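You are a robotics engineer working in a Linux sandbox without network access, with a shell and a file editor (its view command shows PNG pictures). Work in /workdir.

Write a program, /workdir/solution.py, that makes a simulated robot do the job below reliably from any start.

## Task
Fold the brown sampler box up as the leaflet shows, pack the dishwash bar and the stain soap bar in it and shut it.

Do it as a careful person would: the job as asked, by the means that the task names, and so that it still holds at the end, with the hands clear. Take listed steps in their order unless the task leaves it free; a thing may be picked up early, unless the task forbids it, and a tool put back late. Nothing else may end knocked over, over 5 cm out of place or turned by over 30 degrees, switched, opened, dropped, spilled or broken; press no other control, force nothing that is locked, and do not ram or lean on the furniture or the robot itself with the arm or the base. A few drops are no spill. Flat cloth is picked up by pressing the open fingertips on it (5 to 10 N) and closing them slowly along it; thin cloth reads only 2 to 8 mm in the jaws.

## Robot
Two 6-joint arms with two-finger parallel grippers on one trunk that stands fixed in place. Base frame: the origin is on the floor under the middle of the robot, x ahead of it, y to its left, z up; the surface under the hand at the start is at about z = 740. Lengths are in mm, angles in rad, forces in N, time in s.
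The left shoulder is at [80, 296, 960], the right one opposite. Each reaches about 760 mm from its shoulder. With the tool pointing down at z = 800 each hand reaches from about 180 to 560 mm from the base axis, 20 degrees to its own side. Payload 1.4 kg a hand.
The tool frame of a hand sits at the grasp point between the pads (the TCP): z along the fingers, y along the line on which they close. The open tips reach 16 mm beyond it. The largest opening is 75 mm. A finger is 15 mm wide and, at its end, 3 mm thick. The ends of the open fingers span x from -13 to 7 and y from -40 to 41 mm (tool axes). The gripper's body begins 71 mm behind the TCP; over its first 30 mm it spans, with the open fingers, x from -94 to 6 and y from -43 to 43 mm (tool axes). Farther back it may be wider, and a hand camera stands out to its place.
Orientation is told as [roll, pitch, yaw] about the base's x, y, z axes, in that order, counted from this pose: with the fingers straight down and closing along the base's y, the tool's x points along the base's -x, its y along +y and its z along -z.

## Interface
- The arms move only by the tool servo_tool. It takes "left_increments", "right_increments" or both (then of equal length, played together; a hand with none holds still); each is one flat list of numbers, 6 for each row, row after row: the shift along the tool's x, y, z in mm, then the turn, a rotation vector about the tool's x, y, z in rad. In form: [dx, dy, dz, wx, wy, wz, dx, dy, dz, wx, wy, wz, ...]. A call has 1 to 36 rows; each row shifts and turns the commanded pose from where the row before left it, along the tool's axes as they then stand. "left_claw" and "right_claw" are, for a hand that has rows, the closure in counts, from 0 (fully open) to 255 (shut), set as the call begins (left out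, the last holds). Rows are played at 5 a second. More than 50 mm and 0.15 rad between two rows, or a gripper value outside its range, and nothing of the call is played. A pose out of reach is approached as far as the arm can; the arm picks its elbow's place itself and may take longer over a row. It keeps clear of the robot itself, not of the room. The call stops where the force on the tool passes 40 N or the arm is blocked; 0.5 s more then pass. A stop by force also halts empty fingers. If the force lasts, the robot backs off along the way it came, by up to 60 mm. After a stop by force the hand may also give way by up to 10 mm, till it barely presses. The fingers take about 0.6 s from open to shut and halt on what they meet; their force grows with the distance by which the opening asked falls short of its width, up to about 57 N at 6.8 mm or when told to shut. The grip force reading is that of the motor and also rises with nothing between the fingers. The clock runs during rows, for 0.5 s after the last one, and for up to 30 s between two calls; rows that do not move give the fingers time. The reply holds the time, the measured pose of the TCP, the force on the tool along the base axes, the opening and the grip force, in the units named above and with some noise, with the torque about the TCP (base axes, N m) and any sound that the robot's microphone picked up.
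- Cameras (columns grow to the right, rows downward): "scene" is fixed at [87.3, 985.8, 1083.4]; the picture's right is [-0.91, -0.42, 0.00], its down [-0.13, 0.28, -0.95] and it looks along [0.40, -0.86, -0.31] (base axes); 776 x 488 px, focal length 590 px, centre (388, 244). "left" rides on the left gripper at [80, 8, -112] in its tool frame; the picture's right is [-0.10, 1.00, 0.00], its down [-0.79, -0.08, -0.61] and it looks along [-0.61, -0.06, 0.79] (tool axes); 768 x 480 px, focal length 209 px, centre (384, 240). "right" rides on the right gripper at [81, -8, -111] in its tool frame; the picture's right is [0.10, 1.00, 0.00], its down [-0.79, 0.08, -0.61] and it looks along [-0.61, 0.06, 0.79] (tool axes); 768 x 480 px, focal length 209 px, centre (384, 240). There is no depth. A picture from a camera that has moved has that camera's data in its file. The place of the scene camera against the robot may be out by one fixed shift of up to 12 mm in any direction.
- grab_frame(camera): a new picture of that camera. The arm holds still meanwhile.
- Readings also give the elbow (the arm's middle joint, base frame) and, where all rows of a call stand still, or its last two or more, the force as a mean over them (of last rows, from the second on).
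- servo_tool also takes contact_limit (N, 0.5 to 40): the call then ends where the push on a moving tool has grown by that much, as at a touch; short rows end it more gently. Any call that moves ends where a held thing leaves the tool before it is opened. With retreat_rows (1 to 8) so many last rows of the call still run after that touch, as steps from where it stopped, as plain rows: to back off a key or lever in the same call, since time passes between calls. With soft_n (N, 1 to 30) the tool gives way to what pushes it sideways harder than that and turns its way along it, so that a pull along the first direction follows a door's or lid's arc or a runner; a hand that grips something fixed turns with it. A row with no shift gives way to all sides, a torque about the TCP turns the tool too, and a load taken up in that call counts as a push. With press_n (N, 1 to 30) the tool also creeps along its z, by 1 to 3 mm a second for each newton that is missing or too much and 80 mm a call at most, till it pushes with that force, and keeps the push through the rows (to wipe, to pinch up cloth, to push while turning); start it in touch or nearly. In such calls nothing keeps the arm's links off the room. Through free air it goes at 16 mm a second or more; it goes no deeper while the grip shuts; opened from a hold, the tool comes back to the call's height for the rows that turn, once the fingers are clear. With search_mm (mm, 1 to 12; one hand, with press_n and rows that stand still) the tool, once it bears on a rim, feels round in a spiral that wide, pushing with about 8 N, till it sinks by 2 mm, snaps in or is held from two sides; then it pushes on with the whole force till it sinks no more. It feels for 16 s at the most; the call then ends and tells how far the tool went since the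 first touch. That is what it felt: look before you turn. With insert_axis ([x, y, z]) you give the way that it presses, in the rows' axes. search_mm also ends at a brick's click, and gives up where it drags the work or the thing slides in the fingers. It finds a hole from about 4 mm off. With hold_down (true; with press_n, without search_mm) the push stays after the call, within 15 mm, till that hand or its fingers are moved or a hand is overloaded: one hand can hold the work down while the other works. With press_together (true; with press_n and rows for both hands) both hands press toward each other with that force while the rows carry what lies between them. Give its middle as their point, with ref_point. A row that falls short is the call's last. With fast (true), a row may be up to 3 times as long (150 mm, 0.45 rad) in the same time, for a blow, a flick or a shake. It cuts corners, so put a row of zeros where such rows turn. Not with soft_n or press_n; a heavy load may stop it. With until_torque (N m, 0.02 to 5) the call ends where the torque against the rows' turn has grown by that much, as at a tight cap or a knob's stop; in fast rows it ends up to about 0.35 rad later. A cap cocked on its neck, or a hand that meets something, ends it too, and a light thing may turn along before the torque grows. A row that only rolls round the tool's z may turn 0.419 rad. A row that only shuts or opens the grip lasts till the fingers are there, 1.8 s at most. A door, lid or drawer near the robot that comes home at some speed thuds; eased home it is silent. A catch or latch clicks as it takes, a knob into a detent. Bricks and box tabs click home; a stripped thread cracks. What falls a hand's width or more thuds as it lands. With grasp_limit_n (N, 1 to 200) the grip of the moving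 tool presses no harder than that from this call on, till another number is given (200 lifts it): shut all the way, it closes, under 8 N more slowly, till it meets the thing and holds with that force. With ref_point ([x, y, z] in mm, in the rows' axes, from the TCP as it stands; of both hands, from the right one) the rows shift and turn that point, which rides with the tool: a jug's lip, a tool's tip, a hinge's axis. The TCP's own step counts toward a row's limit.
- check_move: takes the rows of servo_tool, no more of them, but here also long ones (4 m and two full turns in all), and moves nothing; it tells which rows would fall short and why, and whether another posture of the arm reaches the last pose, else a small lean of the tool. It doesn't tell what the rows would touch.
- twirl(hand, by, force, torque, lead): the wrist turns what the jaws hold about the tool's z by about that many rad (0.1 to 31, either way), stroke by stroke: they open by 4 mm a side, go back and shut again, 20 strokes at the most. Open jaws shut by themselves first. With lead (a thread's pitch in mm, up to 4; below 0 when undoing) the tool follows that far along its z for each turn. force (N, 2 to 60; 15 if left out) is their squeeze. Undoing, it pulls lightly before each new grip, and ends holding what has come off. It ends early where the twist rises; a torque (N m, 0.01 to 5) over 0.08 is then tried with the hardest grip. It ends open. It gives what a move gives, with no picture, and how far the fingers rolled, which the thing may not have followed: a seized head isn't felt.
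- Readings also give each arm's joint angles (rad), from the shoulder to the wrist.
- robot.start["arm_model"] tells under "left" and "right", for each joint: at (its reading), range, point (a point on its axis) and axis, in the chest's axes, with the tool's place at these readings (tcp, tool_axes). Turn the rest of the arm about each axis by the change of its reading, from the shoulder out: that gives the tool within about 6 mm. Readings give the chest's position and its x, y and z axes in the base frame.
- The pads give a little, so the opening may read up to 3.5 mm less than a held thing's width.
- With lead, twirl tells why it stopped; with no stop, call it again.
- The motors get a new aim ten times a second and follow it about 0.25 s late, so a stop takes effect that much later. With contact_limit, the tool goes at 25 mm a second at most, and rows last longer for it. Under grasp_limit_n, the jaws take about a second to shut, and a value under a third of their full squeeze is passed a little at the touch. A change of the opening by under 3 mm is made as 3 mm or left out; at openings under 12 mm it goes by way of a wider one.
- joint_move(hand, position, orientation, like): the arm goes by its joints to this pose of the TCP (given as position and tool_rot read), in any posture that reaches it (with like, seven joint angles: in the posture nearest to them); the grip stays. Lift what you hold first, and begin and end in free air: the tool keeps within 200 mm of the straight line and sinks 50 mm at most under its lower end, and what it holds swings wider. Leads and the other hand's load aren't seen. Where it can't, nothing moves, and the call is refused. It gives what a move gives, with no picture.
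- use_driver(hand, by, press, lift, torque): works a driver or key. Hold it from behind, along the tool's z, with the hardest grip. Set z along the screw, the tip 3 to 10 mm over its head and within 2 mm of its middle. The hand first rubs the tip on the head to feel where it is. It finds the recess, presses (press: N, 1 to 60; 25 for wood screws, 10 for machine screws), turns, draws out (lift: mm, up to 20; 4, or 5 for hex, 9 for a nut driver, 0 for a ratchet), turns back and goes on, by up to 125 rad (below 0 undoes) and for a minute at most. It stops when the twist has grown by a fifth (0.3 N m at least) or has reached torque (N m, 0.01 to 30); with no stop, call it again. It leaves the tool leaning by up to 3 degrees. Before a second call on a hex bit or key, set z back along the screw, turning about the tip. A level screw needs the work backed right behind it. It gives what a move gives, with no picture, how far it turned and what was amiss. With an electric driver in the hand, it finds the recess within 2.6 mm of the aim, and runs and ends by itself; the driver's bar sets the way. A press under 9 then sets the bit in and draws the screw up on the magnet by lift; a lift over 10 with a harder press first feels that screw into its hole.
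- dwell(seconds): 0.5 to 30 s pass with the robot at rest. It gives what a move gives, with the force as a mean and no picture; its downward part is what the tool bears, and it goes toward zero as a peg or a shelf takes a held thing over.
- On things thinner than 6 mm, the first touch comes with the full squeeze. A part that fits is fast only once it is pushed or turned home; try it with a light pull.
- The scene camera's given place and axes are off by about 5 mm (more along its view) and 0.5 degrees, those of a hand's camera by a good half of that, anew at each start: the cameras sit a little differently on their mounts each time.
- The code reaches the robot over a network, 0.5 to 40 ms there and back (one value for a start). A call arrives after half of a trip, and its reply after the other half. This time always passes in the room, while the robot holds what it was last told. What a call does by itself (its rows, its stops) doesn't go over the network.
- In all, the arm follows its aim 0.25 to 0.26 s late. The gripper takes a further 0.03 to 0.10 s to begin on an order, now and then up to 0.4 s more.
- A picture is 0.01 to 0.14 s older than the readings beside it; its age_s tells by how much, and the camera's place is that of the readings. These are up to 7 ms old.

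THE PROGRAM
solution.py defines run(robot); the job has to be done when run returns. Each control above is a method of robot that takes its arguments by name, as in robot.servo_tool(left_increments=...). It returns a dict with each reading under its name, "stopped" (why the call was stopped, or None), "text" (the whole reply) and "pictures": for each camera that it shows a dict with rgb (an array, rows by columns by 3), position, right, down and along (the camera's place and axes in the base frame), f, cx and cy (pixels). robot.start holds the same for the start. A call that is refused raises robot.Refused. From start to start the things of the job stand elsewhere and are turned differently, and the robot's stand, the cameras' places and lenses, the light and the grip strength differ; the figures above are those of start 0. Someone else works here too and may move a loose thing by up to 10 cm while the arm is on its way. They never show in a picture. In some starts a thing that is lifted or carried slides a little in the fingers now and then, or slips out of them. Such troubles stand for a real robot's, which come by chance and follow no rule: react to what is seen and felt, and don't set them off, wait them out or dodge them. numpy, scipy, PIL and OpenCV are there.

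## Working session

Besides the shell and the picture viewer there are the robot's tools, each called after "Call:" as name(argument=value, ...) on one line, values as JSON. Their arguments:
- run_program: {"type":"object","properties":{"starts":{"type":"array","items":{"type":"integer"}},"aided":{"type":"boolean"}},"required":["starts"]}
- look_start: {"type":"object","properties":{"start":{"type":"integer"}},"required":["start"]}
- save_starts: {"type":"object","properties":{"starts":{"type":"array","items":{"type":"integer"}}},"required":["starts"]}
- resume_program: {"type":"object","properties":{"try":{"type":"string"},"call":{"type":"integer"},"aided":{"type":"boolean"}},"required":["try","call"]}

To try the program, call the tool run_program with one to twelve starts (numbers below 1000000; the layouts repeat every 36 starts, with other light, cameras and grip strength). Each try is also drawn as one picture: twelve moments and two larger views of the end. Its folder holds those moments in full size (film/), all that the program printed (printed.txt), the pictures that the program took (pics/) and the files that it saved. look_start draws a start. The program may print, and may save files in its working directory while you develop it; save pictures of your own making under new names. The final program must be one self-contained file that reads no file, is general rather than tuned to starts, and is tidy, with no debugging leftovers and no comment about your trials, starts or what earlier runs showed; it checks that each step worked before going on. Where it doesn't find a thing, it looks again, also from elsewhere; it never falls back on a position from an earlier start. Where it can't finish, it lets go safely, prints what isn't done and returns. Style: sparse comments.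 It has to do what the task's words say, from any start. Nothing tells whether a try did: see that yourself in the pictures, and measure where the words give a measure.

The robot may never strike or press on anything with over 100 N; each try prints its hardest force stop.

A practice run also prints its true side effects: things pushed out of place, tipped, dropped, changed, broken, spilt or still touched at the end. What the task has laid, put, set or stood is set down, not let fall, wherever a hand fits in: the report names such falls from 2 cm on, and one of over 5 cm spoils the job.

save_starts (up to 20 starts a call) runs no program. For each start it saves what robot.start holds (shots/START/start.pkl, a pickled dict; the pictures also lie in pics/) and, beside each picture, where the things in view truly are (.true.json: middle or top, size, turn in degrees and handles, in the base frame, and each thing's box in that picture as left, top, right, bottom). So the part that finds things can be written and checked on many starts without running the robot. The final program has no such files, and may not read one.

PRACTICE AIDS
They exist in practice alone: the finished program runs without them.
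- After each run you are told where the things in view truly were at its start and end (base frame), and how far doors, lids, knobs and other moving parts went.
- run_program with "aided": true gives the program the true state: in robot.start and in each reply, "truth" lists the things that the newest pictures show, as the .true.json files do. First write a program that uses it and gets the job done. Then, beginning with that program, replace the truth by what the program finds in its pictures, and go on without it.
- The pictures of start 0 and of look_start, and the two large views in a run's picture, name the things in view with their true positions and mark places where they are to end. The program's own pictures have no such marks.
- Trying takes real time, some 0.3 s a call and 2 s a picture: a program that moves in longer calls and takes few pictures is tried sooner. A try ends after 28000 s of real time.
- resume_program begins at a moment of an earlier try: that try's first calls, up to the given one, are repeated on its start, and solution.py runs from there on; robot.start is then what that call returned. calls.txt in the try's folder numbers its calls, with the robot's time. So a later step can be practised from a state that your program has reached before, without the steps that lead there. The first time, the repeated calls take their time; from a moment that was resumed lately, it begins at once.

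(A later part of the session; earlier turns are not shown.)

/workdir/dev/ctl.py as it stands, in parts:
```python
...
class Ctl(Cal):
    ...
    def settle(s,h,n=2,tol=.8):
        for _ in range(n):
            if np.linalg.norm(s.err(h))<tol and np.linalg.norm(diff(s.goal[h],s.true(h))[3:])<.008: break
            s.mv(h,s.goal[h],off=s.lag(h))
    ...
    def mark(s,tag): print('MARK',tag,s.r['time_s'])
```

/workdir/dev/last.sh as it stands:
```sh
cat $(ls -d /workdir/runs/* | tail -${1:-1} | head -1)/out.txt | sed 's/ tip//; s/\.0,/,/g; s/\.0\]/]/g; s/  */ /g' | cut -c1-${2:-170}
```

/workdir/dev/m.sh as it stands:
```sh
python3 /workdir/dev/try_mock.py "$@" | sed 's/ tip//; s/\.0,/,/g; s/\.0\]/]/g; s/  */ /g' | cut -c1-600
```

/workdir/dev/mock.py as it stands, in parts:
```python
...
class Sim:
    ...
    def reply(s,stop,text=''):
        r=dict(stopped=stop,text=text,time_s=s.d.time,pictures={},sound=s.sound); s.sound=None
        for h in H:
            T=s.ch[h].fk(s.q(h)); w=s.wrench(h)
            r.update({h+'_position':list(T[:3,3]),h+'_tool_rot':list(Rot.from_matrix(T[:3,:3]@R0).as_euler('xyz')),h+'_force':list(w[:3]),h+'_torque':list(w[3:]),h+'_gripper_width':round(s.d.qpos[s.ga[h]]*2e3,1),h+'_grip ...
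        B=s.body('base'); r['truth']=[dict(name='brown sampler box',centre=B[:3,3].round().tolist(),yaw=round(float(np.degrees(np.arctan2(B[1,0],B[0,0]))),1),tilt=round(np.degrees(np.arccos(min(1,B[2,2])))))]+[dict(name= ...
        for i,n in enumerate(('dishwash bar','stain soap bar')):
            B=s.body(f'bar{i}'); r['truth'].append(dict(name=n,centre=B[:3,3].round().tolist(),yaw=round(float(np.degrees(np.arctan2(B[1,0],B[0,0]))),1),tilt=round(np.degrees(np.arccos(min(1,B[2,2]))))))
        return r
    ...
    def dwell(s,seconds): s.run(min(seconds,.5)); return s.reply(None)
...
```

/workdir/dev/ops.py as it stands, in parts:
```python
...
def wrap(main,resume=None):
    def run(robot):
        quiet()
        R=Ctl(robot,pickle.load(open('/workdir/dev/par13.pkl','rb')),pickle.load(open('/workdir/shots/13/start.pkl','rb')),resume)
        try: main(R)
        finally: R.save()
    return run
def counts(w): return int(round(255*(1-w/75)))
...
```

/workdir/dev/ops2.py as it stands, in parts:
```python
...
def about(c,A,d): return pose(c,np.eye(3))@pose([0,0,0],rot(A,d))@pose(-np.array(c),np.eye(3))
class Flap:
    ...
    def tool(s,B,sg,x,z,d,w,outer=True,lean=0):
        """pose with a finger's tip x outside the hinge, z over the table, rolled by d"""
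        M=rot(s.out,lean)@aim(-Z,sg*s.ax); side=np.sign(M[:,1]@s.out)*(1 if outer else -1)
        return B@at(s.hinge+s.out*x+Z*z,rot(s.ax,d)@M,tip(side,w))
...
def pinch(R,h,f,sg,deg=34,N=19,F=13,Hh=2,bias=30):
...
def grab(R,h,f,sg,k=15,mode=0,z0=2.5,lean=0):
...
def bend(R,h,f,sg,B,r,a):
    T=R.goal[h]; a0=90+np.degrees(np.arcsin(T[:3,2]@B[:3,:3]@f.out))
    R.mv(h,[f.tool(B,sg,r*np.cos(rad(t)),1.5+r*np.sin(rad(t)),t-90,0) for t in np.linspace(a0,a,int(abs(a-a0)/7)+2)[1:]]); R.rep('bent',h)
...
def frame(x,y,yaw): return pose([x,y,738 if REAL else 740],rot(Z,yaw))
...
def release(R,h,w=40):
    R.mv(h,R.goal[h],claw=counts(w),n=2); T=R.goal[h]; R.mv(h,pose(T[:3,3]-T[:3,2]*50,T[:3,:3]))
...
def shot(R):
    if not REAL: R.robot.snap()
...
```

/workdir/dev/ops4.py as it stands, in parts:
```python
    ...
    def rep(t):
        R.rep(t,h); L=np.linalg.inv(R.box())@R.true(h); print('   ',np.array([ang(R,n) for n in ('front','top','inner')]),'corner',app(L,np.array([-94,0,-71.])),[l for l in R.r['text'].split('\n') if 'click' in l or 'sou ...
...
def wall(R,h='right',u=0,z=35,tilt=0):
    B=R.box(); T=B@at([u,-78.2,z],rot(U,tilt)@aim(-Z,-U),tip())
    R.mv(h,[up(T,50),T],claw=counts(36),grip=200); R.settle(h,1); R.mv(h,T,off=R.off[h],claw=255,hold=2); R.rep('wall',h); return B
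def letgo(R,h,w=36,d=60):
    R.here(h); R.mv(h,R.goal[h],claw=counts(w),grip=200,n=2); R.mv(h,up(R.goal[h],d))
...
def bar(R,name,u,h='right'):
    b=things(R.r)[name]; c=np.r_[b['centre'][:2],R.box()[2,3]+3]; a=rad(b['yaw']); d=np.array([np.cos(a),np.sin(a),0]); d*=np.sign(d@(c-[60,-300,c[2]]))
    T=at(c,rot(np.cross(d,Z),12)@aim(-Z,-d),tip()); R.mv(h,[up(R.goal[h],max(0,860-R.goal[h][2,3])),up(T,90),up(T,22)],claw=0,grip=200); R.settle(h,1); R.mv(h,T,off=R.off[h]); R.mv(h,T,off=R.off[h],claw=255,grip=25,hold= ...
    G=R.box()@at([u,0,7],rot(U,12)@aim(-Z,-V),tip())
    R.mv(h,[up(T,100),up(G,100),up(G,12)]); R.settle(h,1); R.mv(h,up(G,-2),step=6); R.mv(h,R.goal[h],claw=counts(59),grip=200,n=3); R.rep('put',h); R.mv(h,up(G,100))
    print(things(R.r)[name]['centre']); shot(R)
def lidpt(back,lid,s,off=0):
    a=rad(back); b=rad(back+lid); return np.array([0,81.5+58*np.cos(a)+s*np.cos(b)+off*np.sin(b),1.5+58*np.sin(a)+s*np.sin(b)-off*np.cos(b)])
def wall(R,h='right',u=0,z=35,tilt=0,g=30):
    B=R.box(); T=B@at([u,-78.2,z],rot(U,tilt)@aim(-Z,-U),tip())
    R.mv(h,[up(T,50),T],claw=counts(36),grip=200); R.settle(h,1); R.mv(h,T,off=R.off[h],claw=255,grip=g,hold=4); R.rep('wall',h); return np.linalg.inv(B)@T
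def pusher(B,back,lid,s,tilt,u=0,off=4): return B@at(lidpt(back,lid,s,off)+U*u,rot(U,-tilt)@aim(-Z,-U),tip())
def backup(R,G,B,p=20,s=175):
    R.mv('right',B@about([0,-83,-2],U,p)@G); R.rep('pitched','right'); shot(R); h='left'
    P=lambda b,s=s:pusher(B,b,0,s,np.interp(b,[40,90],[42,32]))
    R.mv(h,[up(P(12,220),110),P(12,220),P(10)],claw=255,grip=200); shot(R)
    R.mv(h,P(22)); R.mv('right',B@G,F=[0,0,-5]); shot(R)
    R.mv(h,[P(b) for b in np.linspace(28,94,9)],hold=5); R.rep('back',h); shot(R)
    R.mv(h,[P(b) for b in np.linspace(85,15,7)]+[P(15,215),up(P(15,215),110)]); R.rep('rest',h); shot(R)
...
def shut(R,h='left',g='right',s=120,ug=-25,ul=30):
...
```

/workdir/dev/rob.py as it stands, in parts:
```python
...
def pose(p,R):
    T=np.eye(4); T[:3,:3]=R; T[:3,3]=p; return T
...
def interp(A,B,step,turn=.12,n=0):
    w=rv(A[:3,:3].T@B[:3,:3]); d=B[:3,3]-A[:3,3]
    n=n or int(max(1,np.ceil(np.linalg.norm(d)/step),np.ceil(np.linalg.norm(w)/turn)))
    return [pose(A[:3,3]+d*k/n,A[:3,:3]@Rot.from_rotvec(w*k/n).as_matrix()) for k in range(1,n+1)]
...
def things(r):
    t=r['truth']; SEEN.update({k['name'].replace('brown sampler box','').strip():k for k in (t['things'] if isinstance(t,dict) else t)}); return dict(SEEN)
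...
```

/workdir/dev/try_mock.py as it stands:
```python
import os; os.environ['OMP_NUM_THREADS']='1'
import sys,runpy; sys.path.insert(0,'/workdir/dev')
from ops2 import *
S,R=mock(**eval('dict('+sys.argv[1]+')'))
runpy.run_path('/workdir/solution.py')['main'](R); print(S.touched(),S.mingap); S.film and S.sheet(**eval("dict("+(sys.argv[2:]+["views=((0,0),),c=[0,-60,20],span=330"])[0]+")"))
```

View /workdir/dev/leaf.png

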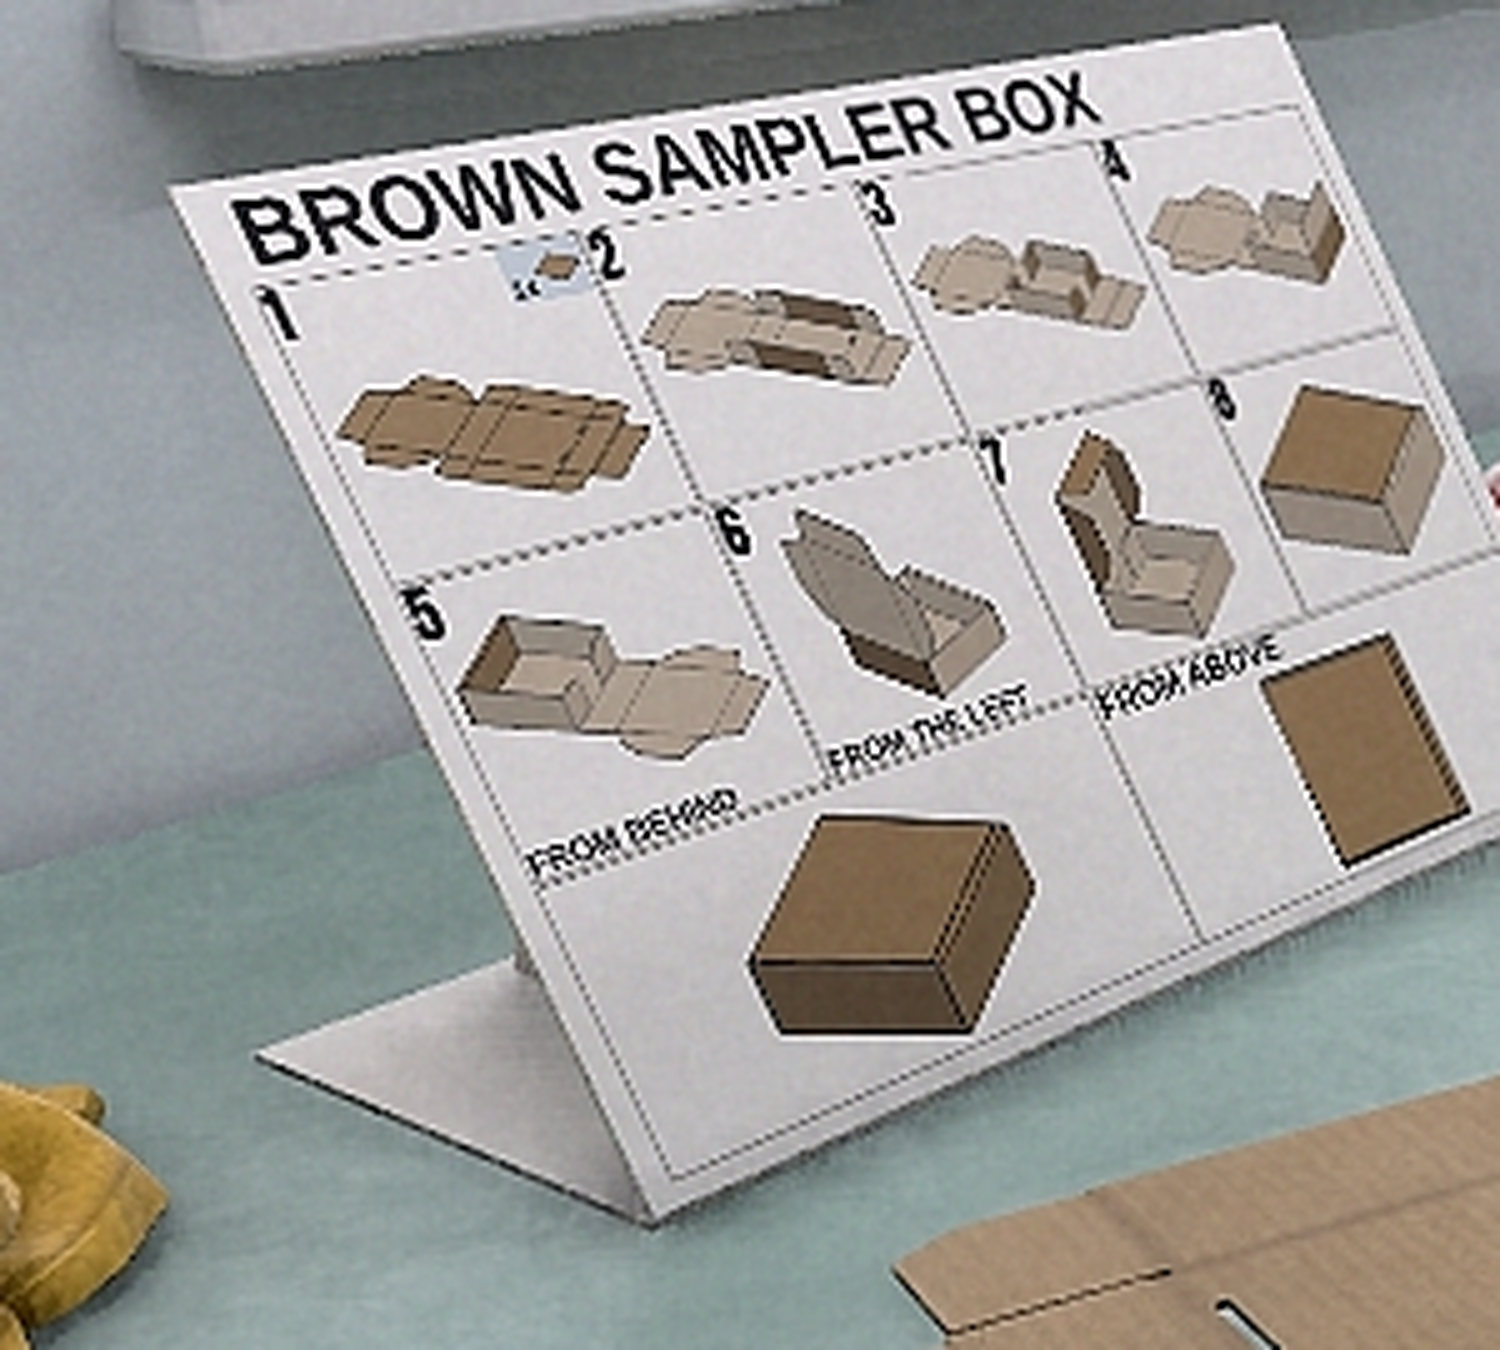

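```bash
cd /workdir; cat > dev/ops5.py <<'E'
from ops4 import *
def tipped(B,p): return B@about([0,81.5,1.5],U,-p)
def fixbox(R,B):
    R.box0=getattr(R,'box0',None) or R.box
    R.box=R.box0 if B is None else (lambda:B)
def wing(R,h,n,sg,k=8):
    f=FL[n]
    for i in range(4):
        if ang(R,n)>15: break
        pinch(R,h,f,sg)
    B,r=grab(R,h,f,sg,k=k); bend(R,h,f,sg,B,r,120); flatten(R,h,f,sg,B,a0=120)
def flatten(R,h,f,sg,B,a0=128,a=175,w=37,dwell=5,r0=40):
    def P(t,dmax=a0-90):
        r=np.interp(t,[a0,a],[r0,42]); z=1.5+r*np.sin(rad(t))-1.5*np.cos(rad(t))
        return f.tool(B,sg,r*np.cos(rad(t))+1.5*np.sin(rad(t)),z,min(dmax,np.degrees(np.arcsin(np.clip((z-5)/w,0,1)))),w)
    R.mv(h,P(a0),claw=counts(w),n=3); shot(R)
    R.mv(h,[P(t) for t in np.linspace(a0,a,9)[1:]]); R.mv(h,P(a),F=[0,0,-7],n=1); R.rep('flat',h); shot(R); R.r=R.robot.dwell(seconds=dwell)
    R.mv(h,[P(t,5) for t in np.linspace(a,80,8)[1:]]); R.mv(h,up(R.goal[h],60)); R.rep('off',h)
def flap(R,h,a=135):
    f=FL['flap']
    for i in range(4):
        if ang(R,'flap')>15: break
        pinch(R,h,f,-1)
    B,r=grab(R,h,f,-1,k=15); bend(R,h,f,-1,B,r,a); R.robot.dwell(seconds=5); bend(R,h,f,-1,B,r,75); shot(R); release(R,h); R.rep('flap',h)
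E
cat > solution.py <<'E'
import sys,re; sys.path.insert(0,'/workdir/dev')
from ops5 import *
def main(R):
    things(R.r); h='left'; p=26
    G=wall(R); B=frame(360,35,0); R.mv('right',up(B@G,2)); backup(R,G,B); R.mark('back')
    R.mv(h,at([340,290,900],aim(-Z,-U)))
    for n,sg,B in (('wingR',-1,frame(345,40,4)),('wingL',1,frame(400,35,-4))):
        R.mv('right',up(tipped(B,p)@G,2)); R.settle('right'); R.mv('right',tipped(B,p)@G,F=[0,0,-2]); R.rep('moved','right'); shot(R); fixbox(R,B); wing(R,h,n,sg)
    R.mark('wings'); B=frame(365,35,0); R.mv('right',up(tipped(B,p)@G,2)); R.settle('right'); fixbox(R,B); flap(R,h); fixbox(R,None)
    R.mv(h,at([300,420,900],aim(-Z,-U))); R.mv('right',B@G)
    letgo(R,'right'); R.mark('flap')
    bar(R,'dishwash bar',35); bar(R,'stain soap bar',-34); R.rep('packed','right'); R.mark('packed'); R.mv('right',at([340,-200,880],aim(-Z,-U))); shut(R)
run=wrap(main,'036_start13')
E
time sh dev/m.sh "box=(378,64,0),seed=1,sets=dict(sideR=89,sideL=89,bearR=90,bearL=90,fearR=90,fearL=90,inner=90,top=90,front=90)" "views=((-15,12),),c=[0,100,40],span=560,n=240,cols=6"
```

```text
wall r t4 [ -0.6 -78.9 34.6] [2 1 2] w9.0 g30 [377, 67, 742] 0.4 t0 risi=89 lesi=89 ribaea=90 lebaea=90 rifrea=90 lefrea=90 frwa=90 wato=90 inwa=90 
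pitched r t6 [ -0.7 -85.3 33.5] [5 4 0] w9.2 g30 [356, 28, 768] 0.5 t19 bawa=-3 li=-2 
unreachable left [360. 400. 917.3] 4.7 [-0.6 0.7 1.3 1.5 1. -0.7]
back l t15 [ -0.7 71. 234.8] [-8 4 -2] w-0.4 g56 [359, 35, 742] 0.9 t0 bawa=87 li=9 
unreachable left [360. 391.9 930.2] 11.4 [-0.5 0.7 1.3 1.5 1. -0.7]
rest l t19 [ 14.2 347.8 171.1] [ 0 -3 -4] w-0.4 g56 [358, 36, 742] 0.8 t0 bawa=24 li=-1 
MARK back 19.400000000000126
unreachable left [360. 391.9 930.2] 11.4 [-0.5 0.7 1.3 1.5 1. -0.7]
unreachable right [347.8 -0.2 858. ] 102.4 [0.9 1.4 0.1 1.5 1.9 0.8]
STOP force limit
unreachable right [395.5 52.7 848.6] 12.2 [0.9 1.3 0.3 1.5 1.9 0.8]
STOP force limit
moved r t23 [-11.6 -70.5 91.6] [-2 -2 -1] w9.2 g30 [412, 126, 785] 3.4 t19 
pinch wingR 0>0 set 0.4 [0. 0.]
pinch wingR 0>0 set 0.4 [0. 0.]
pinch wingR 0>0 set 0.4 [0. 0.]
pinch wingR 0>0 set 0.4 [0. 0.]
under l t64 [123.3 233.1 4.3] [12 0 1] w20.1 g1 [388, 121, 772] 1.0 t13 ribaea=92 lebaea=92 bawa=5 li=8 riliwi=2 
bite l t65 [132.1 233.1 4.9] [-10 2 3] w2.6 g57 [386, 117, 773] 2.6 t13 li=6 
risen l t66 [105.8 242.9 45.8] [14 4 -6] w2.7 g57 [383, 119, 788] 8.8 t13 bawa=6 li=-1 riliwi=-0 
bent l t68 [ 73.9 230.6 52.4] [12 1 -2] w-0.4 g56 [366, 109, 781] 23.2 t20 bawa=13 leliwi=4 
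flat l t72 [ 47.9 223.4 9. ] [ 3 -3 6] w36.7 g0 [343, 96, 770] 29.0 t16 ribaea=103 li=2 
off l t74 [ 72.2 231.1 96.7] [ 0 -3 -5] w37.1 g0 [395, 123, 772] 1.5 t13 ribaea=91 bawa=23 li=-2 
unreachable right [400.4 42.3 849.8] 60.9 [0.8 1.2 0.4 1.5 1.9 0.8]
STOP force limit
unreachable right [403. 22.6 850.1] 77.4 [0.8 1.2 0.4 1.5 1.9 0.9]
moved r t76 [ 84.4 -23.2 88.8] [ 9 11 5] w9.2 g30 [432, 92, 772] -6.1 t13 
pinch wingL 2>2 set 1.4 [0. 0.]
pinch wingL 1>2 set 1.7 [0. 0.]
pinch wingL 2>2 set 1.5 [0. 0.]
pinch wingL 1>2 set 1.6 [0. 0.]
under l t111 [-118.4 232.6 4.9] [-8 -2 5] w26.5 g0 [434, 93, 767] -6.5 t12 leliwi=2 
bite l t112 [-126.8 234.2 2.7] [ 8 1 -5] w-0.4 g56 [435, 93, 767] -6.3 t13 
risen l t114 [-86.8 233.1 45.3] [-1 -4 -6] w-0.4 g56 [435, 93, 767] -6.3 t13 
bent l t115 [-56.7 233.2 42.2] [-11 0 2] w-0.4 g56 [435, 93, 767] -6.2 t13 
flat l t119 [-32.9 233.6 6.5] [2 1 9] w36.9 g0 [435, 92, 767] -7.0 t13 bawa=11 li=0 leliwi=6 
off l t122 [-70.9 232.4 96.6] [ 1 3 -5] w37.1 g0 [434, 93, 767] -6.2 t13 bawa=23 leliwi=3 
MARK wings 122.1999999998966
unreachable right [381.1 -5.3 857. ] 132.6 [0.8 1.2 0.4 1.5 1.9 0.9]
unreachable right [365. -5.3 858. ] 114.9 [0.8 1.1 0.6 1.5 1.9 0.9]
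unreachable right [365. -5.3 858. ] 114.9 [0.8 1.1 0.6 1.5 1.9 0.9]
pinch flap -0>0 set 0.4 [0. 0.]
pinch flap 0>0 set 0.4 [0. 0.]
pinch flap 0>0 set 0.2 [0. 0.]
pinch flap 0>0 set 0.5 [0. 0.]
under l t163 [ -1.9 331.9 5.4] [7 7 1] w22.1 g0 [372, 69, 769] -1.7 t19 bawa=20 li=-2 
bite l t164 [ -0.4 333.5 5. ] [-7 -5 3] w-0.4 g56 [373, 71, 769] -1.5 t18 
risen l t165 [ 1.7 305.5 43.7] [ 7 5 -2] w-0.4 g56 [374, 72, 769] -1.4 t18 bawa=22 
bent l t167 [ 0. 259.3 33.9] [-7 7 3] w-0.4 g56 [374, 72, 769] -1.4 t18 
bent l t170 [ 0.9 305.2 46.6] [-8 -5 1] w-0.4 g56 [374, 72, 769] -1.5 t18 
flap l t171 [ -0.2 317.4 92.3] [ 0 -3 -4] w40.0 g0 [374, 72, 769] -1.5 t18 
unreachable right [365. -5.3 858. ] 115.0 [0.8 1.1 0.6 1.5 1.9 0.9]
MARK flap 175.0000000001075
bar r t180 [ -31. -295.3 2.7] [1 3 5] w52.1 g25 [353, 43, 742] 0.4 t0 bawa=24 
put r t187 [33.9 -2.1 6.9] [3 2 3] w59.1 g0 [353, 43, 742] 0.4 t0 
[387, 44, 752]
bar r t196 [ 94.2 -309.4 2.7] [2 2 3] w52.2 g25 [353, 43, 742] 0.3 t0 
put r t204 [-34.7 -2.2 6.8] [2 1 3] w59.1 g0 [353, 43, 742] 0.3 t0 
[318, 43, 752]
packed r t205 [-33. 0.1 105. ] [-1 -2 -3] w59.1 g0 [353, 43, 742] 0.3 t0 
MARK packed 204.60000000024883
unreachable left [381.5 376.2 920.5] 22.3 [-0.5 0.8 1.2 1.5 0.9 -0.7]
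back l t214 [ 26.1 83.2 185. ] [-5 3 -2] w-0.4 g56 [353, 43, 742] 0.3 t0 bawa=18 
lid60 l t216 [ 26.5 -12. 117.7] [-7 6 0] w-0.4 g56 [353, 43, 742] 0.3 t0 
lid68 l t220 [ 29. -16.1 100.9] [2 2 4] w-0.4 g56 [353, 43, 742] 0.3 t0 
tuck r t221 [-29.4 -72.7 71.3] [-4 -5 2] w-0.4 g56 [353, 43, 742] 0.3 t0 
lid76 l t222 [ 28.8 -19.5 89.5] [2 2 4] w-0.4 g56 [353, 43, 742] 0.3 t0 
away r t223 [ -25.4 -131.8 138.2] [-2 3 -4] w-0.4 g56 [353, 43, 742] 0.3 t0 
shut l t224 [ 28.1 -14.5 57.3] [2 1 4] w-0.4 g56 [353, 43, 742] 0.3 t0 
[]
end l t226 [ 29.2 -15.1 144.8] [-1 0 -4] w-0.4 g56 [353, 43, 742] 0.3 t0 
{'sideR': 89, 'sideL': 90, 'bearR': 90, 'bearL': 91, 'fearR': 90, 'fearL': 90, 'front': 90, 'top': 90, 'inner': 90, 'back': 18, 'lid': -2, 'wingR': 0, 'wingL': 3, 'flap': 0}
front/Rm0:36 inner/Rp0:36 flap/Lm0:1 flap/Lm1:1 Lp0/lid:14 Lp1/sideR:62 Lp2/sideR:28 Lm0/lid:22 bearR/Lp1:2 bearR/Lm1:24 bearL/Lplate:20 Lp0/wingR:6 Lm2/sideR:38 Lm1/sideR:54 Lm0/wingR:6 back/Lm0:8 Lp0/wingL:20 Lm0/table:4 Lm0/wingL:11 bearL/Lp1:21 flap/Lp0:12 bar0/Rm0:25 bar0/Rp0:25 bar1/Rp0:25 bar1/Rm0:25 0.0
real	0m43.980s
user	0m43.395s
sys	0m0.188s
```

```bash
cd /workdir; cat > dev/ops5.py <<'E'
from ops4 import *
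def backup(R,G,B,p=20,s=175):
    h='left'; P=lambda b,s=s:pusher(B,b,0,s,np.interp(b,[40,90],[42,32]))
    R.mv(h,[B@at([0,330,130],aim(-Z,-U),tip()),P(5,222)],claw=255,grip=200); shot(R)
    R.mv('right',B@about([0,-83,-2],U,p)@G); R.rep('pitched','right'); shot(R)
    R.mv(h,[P(10),P(22)]); R.mv('right',B@G,F=[0,0,-5]); shot(R)
    R.mv(h,[P(b) for b in np.linspace(28,95,9)],hold=3); R.rep('back',h); shot(R)
    R.mv(h,[P(b) for b in np.linspace(85,15,7)]+[P(15,222),B@at([0,365,130],aim(-Z,-U),tip())]); R.rep('rest',h); shot(R)
def over(R,h,f,sg,B,bs,x=None):
    T=f.tool(B,sg,f.L-69 if x is None else x,12,0,75,False); q=app(np.linalg.inv(B)@T,tip()); c=np.array([0,81.5,1.5])
    R.mv(h,[pose(T[:3,3]+B[:3,:3]@(app(about(c,U,b),q)-q),T[:3,:3]) for b in bs],claw=0,grip=200)
def flatten(R,h,f,sg,B,xi=-62,N=8,dwell=5):
    def P(t,r,dz=0):
        dx=r*np.cos(rad(t))+1.5*np.sin(rad(t))-xi; z=r*np.sin(rad(t))-1.5*np.cos(rad(t))-1.5; w=np.hypot(dx,z)
        return f.tool(B,sg,xi,3+dz,np.degrees(np.arctan2(z,dx)),w,False),w
    T,w=P(85,32); s=-np.sign(T[:3,1]@B[:3,:3]@f.out)
    R.mv(h,P(85,32,8)[0],claw=counts(w),n=3); R.settle(h,1); R.mv(h,T,F=-Z*N,p=tip(s,w),n=2); R.rep('pinned',h); shot(R)
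    for t,r in ((105,36),(125,38),(143,40),(160,42),(177,42)):
        T,w=P(t,r); R.mv(h,T,claw=counts(w),F=-Z*N,p=tip(s if t<170 else 0,w),n=2 if t<170 else 4); R.rep(f'f{t}',h)
    shot(R); R.r=R.robot.dwell(seconds=dwell)
    for t,r in ((140,40),(100,36)):
        T,w=P(t,r); R.mv(h,T,claw=counts(w),F=-Z*3,p=tip(s,w),n=2)
    over(R,h,f,sg,B,(4,20,40),x=-55); R.rep('off',h); shot(R)
def wing(R,h,n,sg,k=8):
    f=FL[n]; over(R,h,f,sg,R.box(),(42,28,14))
    for i in range(4):
        if ang(R,n)>15: break
        pinch(R,h,f,sg)
    B,r=grab(R,h,f,sg,k=k); bend(R,h,f,sg,B,r,115); shot(R); flatten(R,h,f,sg,B)
def flap(R,h,a=135):
    f=FL['flap']; over(R,h,f,-1,R.box(),(40,28,14))
    for i in range(4):
        if ang(R,'flap')>15: break
        pinch(R,h,f,-1)
    B,r=grab(R,h,f,-1,k=15); bend(R,h,f,-1,B,r,a); R.robot.dwell(seconds=5); bend(R,h,f,-1,B,r,90); shot(R)
    P=lambda b,fl:B@at(lidpt(b,0,153.1)+r*np.array([0,np.cos(rad(b+fl)),np.sin(rad(b+fl))]),rot(U,b+fl-90)@aim(-Z,-U),tip())
    R.mv(h,[P(b,80-b/4) for b in np.linspace(5,30,4)]); release(R,h); R.rep('rest',h); shot(R)
E
cat > solution.py <<'E'
import sys,re; sys.path.insert(0,'/workdir/dev')
from ops5 import *
def main(R):
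    things(R.r); h='left'
    G=wall(R); B=frame(360,35,0); R.mv('right',up(B@G,2)); backup(R,G,B); R.mark('back')
    for n,sg,B in (('wingR',-1,frame(345,40,4)),('wingL',1,frame(400,35,-4))):
        R.mv('right',up(B@G,2)); R.mv('right',B@G,F=[0,0,-5]); R.rep('moved','right'); wing(R,h,n,sg)
    R.mark('wings'); B=frame(365,35,0); R.mv('right',up(B@G,2)); R.mv('right',B@G,F=[0,0,-5]); flap(R,h)
    letgo(R,'right'); R.mark('flap')
    bar(R,'dishwash bar',35); bar(R,'stain soap bar',-34); R.rep('packed','right'); R.mark('packed'); R.mv('right',at([340,-200,880],aim(-Z,-U))); shut(R)
run=wrap(main,'036_start13')
E
time sh dev/m.sh "box=(378,64,0),seed=1,sets=dict(sideR=89,sideL=89,bearR=90,bearL=90,fearR=90,fearL=90,inner=90,top=90,front=90)" "views=((-15,12),),c=[0,100,40],span=560,n=240,cols=6"
```

```text
wall r t4 [ -0.6 -78.9 34.6] [2 1 2] w9.0 g30 [377, 67, 742] 0.4 t0 risi=89 lesi=89 ribaea=90 lebaea=90 rifrea=90 lefrea=90 frwa=90 wato=90 inwa=90 
pitched r t9 [ -0.8 -85.1 33. ] [ 6 4 -1] w9.1 g30 [356, 27, 768] 0.6 t19 bawa=-4 li=-2 
back l t15 [ -1.9 66.8 234.7] [-8 4 -2] w-0.4 g56 [359, 35, 742] 0.7 t0 bawa=88 li=10 
rest l t20 [ 3.4 363.2 129.6] [8 5 1] w-0.4 g56 [359, 36, 742] 0.9 t0 bawa=23 li=-1 
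MARK back 19.799999999999905
moved r t21 [ 0.2 -78.6 33.6] [2 1 3] w9.1 g30 [344, 40, 742] 4.6 t0 
pinch wingR 0>35 set 10.4 [-1.9 -1.7]
pinch wingR 10>48 set 20.6 [-2. -1.]
under l t45 [ 98.9 233.2 6.6] [ 9 1 -2] w57.3 g0 [340, 38, 743] 5.1 t1 bawa=6 li=-4 riliwi=21 
bite l t46 [ 87. 231.6 19.3] [-2 -3 20] w2.6 g57 [345, 42, 743] 5.0 t1 lebaea=88 bawa=1 li=0 riliwi=77 
risen l t47 [ 84.5 229.2 29. ] [ 5 -2 -2] w-0.4 g57 [341, 41, 743] 4.9 t1 bawa=9 li=-5 riliwi=81 
bent l t48 [ 77.4 229.1 27.8] [ 7 0 -5] w-0.1 g57 [338, 39, 742] 6.0 t0 lebaea=86 riliwi=113 
pinned l t51 [ 63.2 230.4 17.7] [ 1 0 10] w72.9 g0 [335, 38, 743] 6.1 t1 bawa=1 li=-0 riliwi=85 
f105 l t51 [ 59. 230.6 19.4] [7 1 4] w63.8 g0 [335, 38, 743] 6.0 t1 riliwi=97 
f125 l t52 [ 52.4 230.8 18.1] [ 3 2 15] w51.5 g0 [335, 38, 743] 6.2 t1 riliwi=114 
f143 l t53 [ 47.9 231.6 14.7] [ 4 2 16] w39.0 g0 [334, 37, 743] 6.2 t1 riliwi=127 
f160 l t53 [ 45.4 231.4 10. ] [-1 -2 -1] w27.1 g1 [334, 37, 743] 6.3 t1 riliwi=147 
f177 l t54 [ 39.8 230.4 3.4] [-7 -1 7] w20.4 g1 [335, 37, 743] 5.6 t1 riliwi=174 
off l t59 [ 68.5 191.3 104.2] [ 1 3 -4] w75.0 g0 [339, 38, 743] 5.0 t1 bawa=22 li=-2 riliwi=86 
moved r t60 [ 4.3 -78.4 32.7] [1 1 2] w9.1 g30 [394, 35, 743] -3.1 t1 
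pinch wingL 0>34 set 10.1 [ 1.6 -0.7]
pinch wingL 10>50 set 21.0 [ 1.8 -0.3]
under l t82 [-99.3 232.1 6.5] [-8 -1 5] w57.3 g0 [398, 34, 744] -3.4 t1 bawa=6 li=-4 leliwi=23 
bite l t83 [-85.6 231.1 12.4] [ 1 -2 11] w1.3 g57 [396, 34, 744] -2.9 t1 ribaea=88 bawa=1 li=0 riliwi=83 leliwi=77 
risen l t84 [-83.3 228.7 28.4] [-1 -3 -4] w-0.3 g56 [397, 36, 743] -2.9 t1 bawa=10 li=-3 leliwi=82 
bent l t86 [-80. 228.8 29. ] [-8 1 2] w2.3 g57 [402, 35, 743] -4.7 t1 bawa=12 leliwi=115 
pinned l t88 [-68.1 228.8 18.4] [0 0 7] w72.9 g0 [404, 35, 743] -4.5 t1 bawa=1 li=-0 leliwi=80 
f105 l t88 [-59.3 228.4 19.7] [-9 0 9] w63.8 g0 [404, 35, 742] -4.5 t1 leliwi=97 
f125 l t89 [-52.5 228.4 18.1] [-9 0 9] w51.5 g0 [404, 35, 742] -4.6 t1 leliwi=114 
f143 l t90 [-47.6 228.3 14.8] [-9 0 9] w38.9 g0 [404, 35, 743] -4.6 t1 leliwi=129 
f160 l t90 [-47.2 228.9 10.3] [ 9 -1 5] w27.2 g1 [403, 35, 743] -4.6 t1 leliwi=146 
f177 l t92 [-45.5 229.2 7.1] [ 9 -2 14] w21.9 g14 [402, 35, 743] -4.3 t1 leliwi=162 
off l t96 [-65. 190. 104.] [ 2 3 -5] w75.0 g0 [399, 34, 743] -3.1 t1 bawa=22 li=-2 leliwi=82 
MARK wings 95.99999999995767
pinch flap -1>36 set 12.7 [-1.3 -1. ]
pinch flap 13>50 set 22.2 [-1.1 -0.2]
under l t121 [ -0.5 307.1 9.1] [ 7 5 -2] w51.5 g0 [362, 33, 744] 1.0 t1 bawa=7 li=-4 riliwi=81 leliwi=80 lifl=22 
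bite l t122 [ -0.5 298.1 10.6] [-2 -4 4] w-0.3 g56 [362, 42, 745] 1.2 t0 ribaea=85 bawa=-0 li=-2 lifl=73 
risen l t124 [ -1. 294.4 26.7] [ 7 2 -2] w-0.3 g56 [362, 35, 744] 0.9 t1 lebaea=84 bawa=7 lifl=69 
bent l t126 [ 1.5 284.2 27.9] [2 3 4] w2.6 g57 [362, 27, 744] 0.8 t1 li=0 riliwi=71 lifl=131 
bent l t128 [ 1.6 293.5 27.9] [ 4 -2 -3] w2.6 g57 [361, 32, 743] 1.0 t1 li=-3 lifl=87 
rest l t131 [ 0.4 246.1 180.3] [ 0 3 -4] w40.0 g0 [362, 34, 743] 0.9 t1 bawa=23 li=-1 riliwi=77 lifl=67 
MARK flap 132.49999999990456
bar r t137 [ -42.6 -286.1 2.8] [1 3 5] w52.0 g25 [362, 34, 742] 0.9 t0 
put r t144 [34.1 -1.9 6.9] [2 2 3] w59.1 g0 [362, 34, 742] 0.9 t0 
[396, 36, 752]
bar r t153 [ 82.5 -301.6 2.8] [2 2 3] w52.2 g25 [362, 34, 742] 0.9 t0 
put r t161 [-34.6 -2. 6.7] [1 2 3] w59.1 g0 [362, 34, 742] 0.9 t0 
[327, 35, 752]
packed r t162 [-32.9 0.2 104.9] [-1 -2 -3] w59.1 g0 [362, 34, 742] 0.9 t0 
MARK packed 162.1000000000459
unreachable left [387.2 367.9 920.5] 14.0 [-0.5 0.8 1.3 1.5 0.8 -0.6]
back l t172 [ 26.6 84.6 185.2] [-8 4 -1] w-0.4 g56 [362, 34, 742] 0.9 t0 ribaea=89 lebaea=89 bawa=85 li=8 
lid60 l t174 [ 26.2 43.4 127.3] [ 0 8 15] w-0.4 g56 [359, -17, 742] -2.3 t0 bawa=90 li=31 lifl=65 
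lid68 l t178 [ 26.1 50.4 111.5] [-5 20 26] w-0.4 g56 [356, -78, 742] -5.8 t0 
tuck r t179 [-26.7 -8.1 70.9] [-5 -5 2] w-0.4 g56 [355, -83, 742] -6.3 t0 
lid76 l t180 [ 25.1 55.6 105.7] [ 3 9 23] w-0.4 g56 [355, -85, 742] -6.3 t0 
away r t181 [-18.9 -62. 137.9] [-1 3 -4] w-0.4 g56 [355, -88, 742] -6.5 t0 lifl=54 
shut l t182 [23.9 78.9 68.4] [ 3 7 19] w-0.4 g56 [353, -103, 742] -7.1 t0 lifl=57 
[]
end l t184 [ 21.3 91.8 155.1] [-3 0 -4] w-0.4 g56 [351, -115, 742] -9.6 t0 bawa=76 li=20 
{'sideR': 89, 'sideL': 89, 'bearR': 89, 'bearL': 89, 'fearR': 90, 'fearL': 90, 'front': 90, 'top': 90, 'inner': 90, 'back': 76, 'lid': 20, 'wingR': 77, 'wingL': 79, 'flap': 57}
front/Rm0:38 inner/Rp0:37 flap/Lm0:53 flap/Lm1:2 Lm0/lid:71 Lp0/table:11 Lp0/wingR:81 Lm0/wingR:78 Lp0/lid:18 Lm0/wingL:90 Lp0/wingL:81 flap/Lp0:55 Lm2/wingR:42 Lplate/wingR:2 bar0/Rp0:25 bar0/Rm0:25 bar1/Rp0:25 bar1/Rm0:25 flap/Rmotor:6 flap/Rplate:1 Lplate/lid:1 57.17045565198207
real	0m47.148s
user	0m46.503s
sys	0m0.167s
```

```bash
cd /workdir; cat > solution.py <<'E'
import sys,re; sys.path.insert(0,'/workdir/dev')
from ops5 import *
def main(R):
    things(R.r); h='left'
    G=wall(R); B=frame(360,35,0); R.mv('right',up(B@G,2)); backup(R,G,B); R.mark('back')
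    for n,sg,B in (('wingR',-1,frame(345,40,4)),('wingL',1,frame(400,35,-4))):
        R.mv('right',up(B@G,2)); R.mv('right',B@G,F=[0,0,-5]); R.rep('moved','right'); wing(R,h,n,sg)
    R.mark('wings'); B=frame(365,35,0); R.mv('right',up(B@G,2)); R.mv('right',B@G,F=[0,0,-5]); flap(R,h)
    letgo(R,'right'); R.mark('flap')
    bar(R,'dishwash bar',35); bar(R,'stain soap bar',-34); R.rep('packed','right'); R.mark('packed'); R.mv('right',at([340,-200,880],aim(-Z,-U)))
run=wrap(main,'036_start13')
E
ls runs | tail -2
```

```text
035_start13
036_start13
```

Call:
resume_program(try="036_start13", call=251, aided=true)

```text
start 13: the program ran to its end; ended at 744 s after 137 calls; force stops 0; side effects: none; picture: runs/037_start13/film.png
truly, at the start (base frame, mm): brown sampler box middle [452.0, 91.0, 741.0], turned 4.0 degrees; dishwash bar middle [325.0, -253.0, 749.0], turned 169.0 degrees; brown sampler box inside top [452.0, 93.0, 743.0], turned 4.0 degrees; stain soap bar middle [450.0, -267.0, 749.0], turned 138.0 degrees; brown sampler box left lid wing middle [331.0, 302.0, 741.0], turned to 0.0 degrees (shut 90.0, open 0.0); brown sampler box inner wall middle [466.0, -84.0, 741.0], turned to 0.0 degrees (shut 90.0, open 0.0); brown sampler box left front ear middle [346.0, -25.0, 741.0], turned to -0.0 degrees (shut 90.0, open 0.0); brown sampler box lid flap middle [428.0, 407.0, 741.0], turned to 0.0 degrees (shut 90.0, open 0.0); brown sampler box wall top middle [463.0, -52.0, 741.0], turned to -0.0 degrees (shut 90.0, open 0.0); brown sampler box lid middle [436.0, 307.0, 741.0], turned to 0.0 degrees (shut 90.0, open 0.0); brown sampler box front wall middle [461.0, -20.0, 741.0], turned to -0.0 degrees (shut 90.0, open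 0.0); brown sampler box left back ear middle [329.0, 189.0, 741.0], turned to 0.0 degrees (shut 90.0, open 0.0); brown sampler box left side middle [337.0, 82.0, 741.0], turned to -0.0 degrees (shut 90.0, open 0.0); brown sampler box back wall middle [444.0, 201.0, 741.0], turned to -0.0 degrees (shut 90.0, open 0.0); brown sampler box right lid wing middle [539.0, 318.0, 741.0], turned to 0.0 degrees (shut 90.0, open 0.0); brown sampler box right front ear middle [576.0, -7.0, 741.0], turned to -0.0 degrees (shut 90.0, open 0.0)
truly, at the end (base frame, mm): brown sampler box middle [364.0, 32.0, 741.0], turned 0.0 degrees; dishwash bar middle [401.0, 27.0, 752.0], turned -89.0 degrees; brown sampler box inside top [364.0, 34.0, 743.0], turned 0.0 degrees; stain soap bar middle [332.0, 28.0, 752.0], turned -90.0 degrees; brown sampler box lid flap middle [364.0, 330.0, 784.0], turned to 71.8 degrees (shut 90.0, open 0.0); brown sampler box wall top middle [364.0, -46.0, 800.0], turned to 75.4 degrees (shut 90.0, open 0.0); brown sampler box lid middle [364.0, 248.0, 754.0], turned to -1.1 degrees (shut 90.0, open 0.0); brown sampler box right lid wing middle [454.0, 250.0, 775.0], turned to 68.5 degrees (shut 90.0, open 0.0); brown sampler box left lid wing middle [273.0, 250.0, 774.0], turned to 66.4 degrees (shut 90.0, open 0.0); brown sampler box front wall middle [364.0, -49.0, 771.0], turned to 89.7 degrees (shut 90.0, open 0.0); brown sampler box inner wall middle [364.0, -42.0, 773.0], turned to 103.7 degrees (shut 90.0, open 0.0); brown sampler box left front ear middle [307.0, -46.0, 771.0], turned to 89.6 degrees (shut 90.0, open 0.0); brown sampler box right front ear middle [422.0, -46.0, 771.0], turned to 89.6 degrees (shut 90.0, open 0.0); brown sampler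 box back wall middle [364.0, 143.0, 744.0], turned to 5.8 degrees (shut 90.0, open 0.0); brown sampler box right back ear middle [422.0, 111.0, 771.0], turned to 89.8 degrees (shut 90.0, open 0.0); brown sampler box left back ear middle [306.0, 111.0, 771.0], turned to 89.7 degrees (shut 90.0, open 0.0)
truly, parts that move: brown sampler box left lid wing turns from 90 (shut) to 0 (open) degrees: 0 at the start, 0 to 124.9 on the way, 66.4 at the end; brown sampler box inner wall turns from 90 (shut) to 0 (open) degrees: 0 at the start, 0 to 130.2 on the way, 103.7 at the end; brown sampler box left front ear turns from 90 (shut) to 0 (open) degrees: -0 at the start, -0 to 90.2 on the way, 89.6 at the end; brown sampler box lid flap turns from 90 (shut) to 0 (open) degrees: 0 at the start, 0 to 133.9 on the way, 71.8 at the end; brown sampler box wall top turns from 90 (shut) to 0 (open) degrees: -0 at the start, -1.3 to 81 on the way, 75.4 at the end; brown sampler box lid turns from 90 (shut) to 0 (open) degrees: 0 at the start, -3.1 to 12 on the way, -1.1 at the end; brown sampler box front wall turns from 90 (shut) to 0 (open) degrees: -0 at the start, -0.2 to 90.5 on the way, 89.7 at the end; brown sampler box left back ear turns from 90 (shut) to 0 (open) degrees: 0 at the start, 0 to 89.9 on the way, 89.7 at the end
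```

```bash
cd /workdir; sh dev/last.sh 1 200
```

```text
wall r t523 [ 3.1 -79.3 32.7] [1 1 1] w8.8 g39 [378, 67, 742] 0.0 t0 wato=81 lefrea=90 inwa=100 frwa=90 lesi=89 lebaea=90 rifrea=90 ribaea=90 risi=89 
pitched r t528 [ 2.1 -84.3 35.6] [ 4 1 -2] w8.8 g39 [352, 19, 767] -1.0 t17 bawa=-2 
back l t535 [ -0.3 66.6 233.3] [2 0 1] w0.0 g41 [357, 33, 744] 1.0 t0 bawa=86 li=11 lifl=3 
rest l t540 [ 8.8 363.1 130.9] [6 3 0] w0.0 g41 [357, 33, 743] 1.0 t1 bawa=30 li=-0 
MARK back 540.0
moved r t542 [ 1.5 -78.2 36. ] [1 0 2] w8.8 g39 [343, 38, 743] 4.0 t1 
pinch wingR 0>10 set 9.5 [1. 1.]
pinch wingR 10>44 set 22.9 [-4. -3.]
under l t587 [ 95.6 233.1 6.2] [ 7 -1 -2] w58.1 g1 [340, 37, 742] 5.0 t1 bawa=1 riliwi=23 
bite l t588 [ 89.9 236. 23.2] [-2 -4 28] w2.2 g60 [335, 35, 743] 6.0 t1 riliwi=75 
risen l t590 [ 86.9 234.6 27.4] [ 7 -1 -3] w2.0 g60 [336, 35, 743] 6.0 t1 li=-2 riliwi=81 
bent l t592 [ 73.1 232.8 24.6] [ 4 0 -2] w2.2 g60 [334, 38, 743] 6.0 t1 riliwi=114 
pinned l t595 [ 69.6 228.6 18.8] [1 0 6] w73.0 g1 [334, 37, 743] 7.0 t1 li=-0 riliwi=76 
f105 l t596 [ 64.3 228.9 20.2] [2 1 7] w63.8 g0 [334, 36, 743] 7.0 t1 lifl=1 riliwi=90 
f125 l t597 [ 57.7 228. 18.9] [4 2 6] w51.7 g0 [334, 36, 743] 7.0 t1 riliwi=107 
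f143 l t598 [ 55.9 228.1 14.9] [2 1 9] w38.9 g0 [334, 36, 743] 8.0 t1 riliwi=123 
f160 l t599 [ 55.2 229. 12.4] [2 0 0] w27.8 g3 [334, 36, 742] 8.0 t1 riliwi=132 
f177 l t600 [ 70.2 225.5 4.5] [0 0 4] w21.0 g1 [332, 35, 743] 8.0 t1 riliwi=103 
off l t610 [ 79.4 187.1 104.2] [-1 0 -2] w75.0 g0 [335, 37, 742] 6.0 t1 riliwi=69 
moved r t612 [ 1.9 -78.1 35.5] [-1 -2 2] w8.8 g38 [396, 33, 743] -3.0 t1 wato=79 inwa=101 
pinch wingL 0>44 set 17.3 [-1. 1.]
under l t635 [-100.5 233.9 6.2] [-5 1 1] w56.2 g0 [396, 34, 742] -4.0 t0 leliwi=17 
bite l t636 [-116.8 233.8 10.3] [-5 -2 25] w16.9 g60 [402, 34, 742] -6.0 t1 leliwi=31 
risen l t638 [-86. 235. 36.2] [-2 1 1] w1.9 g60 [401, 34, 742] -5.0 t0 li=-3 leliwi=80 
bent l t640 [-71.1 233.3 34.4] [ 1 -2 10] w1.9 g60 [400, 37, 742] -5.0 t0 li=-0 leliwi=113 
pinned l t642 [-70.8 229.4 20.3] [-3 1 9] w72.7 g1 [401, 36, 742] -5.0 t0 leliwi=72 
f105 l t643 [-70.9 230. 21.9] [-8 0 7] w63.5 g0 [401, 35, 742] -6.0 t0 leliwi=83 
f125 l t644 [-62. 230.4 22.5] [-6 1 10] w51.8 g2 [401, 35, 742] -6.0 t0 leliwi=101 
f143 l t645 [-58.7 229.6 23.6] [-4 -1 13] w39.5 g3 [401, 35, 742] -6.0 t0 leliwi=112 
f160 l t646 [-59.2 229.5 12.9] [5 0 2] w27.1 g1 [401, 35, 742] -6.0 t0 leliwi=125 
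f177 l t647 [-71.6 229.9 5.3] [ 0 0 10] w20.6 g4 [401, 35, 742] -6.0 t0 leliwi=105 
off l t658 [-72.4 186.6 102.1] [ 0 0 -3] w75.0 g0 [402, 35, 742] -5.0 t0 leliwi=66 
MARK wings 657.5
pinch flap 1>42 set 19.9 [ 0. -3.]
under l t685 [ -1.1 311.5 8.4] [ 3 5 -1] w50.2 g1 [363, 31, 742] 0.0 t0 lifl=20 
bite l t687 [ -3.9 305.6 21.4] [ 0 0 27] w2.2 g60 [363, 27, 742] 0.0 t0 wato=77 inwa=103 lifl=67 
risen l t688 [ -0.9 300.5 27.2] [ 6 3 -3] w2.0 g60 [363, 28, 742] 0.0 t0 lifl=73 
bent l t691 [ 0.8 277.2 22.8] [-5 5 1] w2.0 g60 [363, 28, 742] 0.0 t0 lifl=134 
bent l t698 [ -1.1 293.3 29.1] [ 2 1 -3] w2.0 g60 [362, 34, 742] 0.0 t0 lifl=91 
rest l t702 [ 3.5 245.5 183.1] [ 1 0 -2] w40.0 g0 [364, 32, 742] 0.0 t0 lifl=72 
MARK flap 703.8
bar r t711 [ -39.6 -286.1 3.4] [ 1 -1 3] w51.7 g24 [364, 32, 741] 0.0 t0 wato=75 bawa=6 
put r t719 [35.6 -0.6 9.6] [-4 -3 1] w58.7 g0 [364, 32, 741] 0.0 t0 
[401, 27, 752]
bar r t730 [ 83.7 -300.1 2.3] [-2 0 6] w51.7 g24 [364, 32, 741] 0.0 t0 
put r t739 [-34.9 -2.1 8.1] [-5 -6 2] w58.7 g0 [364, 32, 741] 0.0 t0 
[332, 28, 752]
packed r t740 [-31.6 2.5 107.6] [-1 1 -3] w58.7 g0 [364, 32, 741] 0.0 t0 
MARK packed 740.5
```

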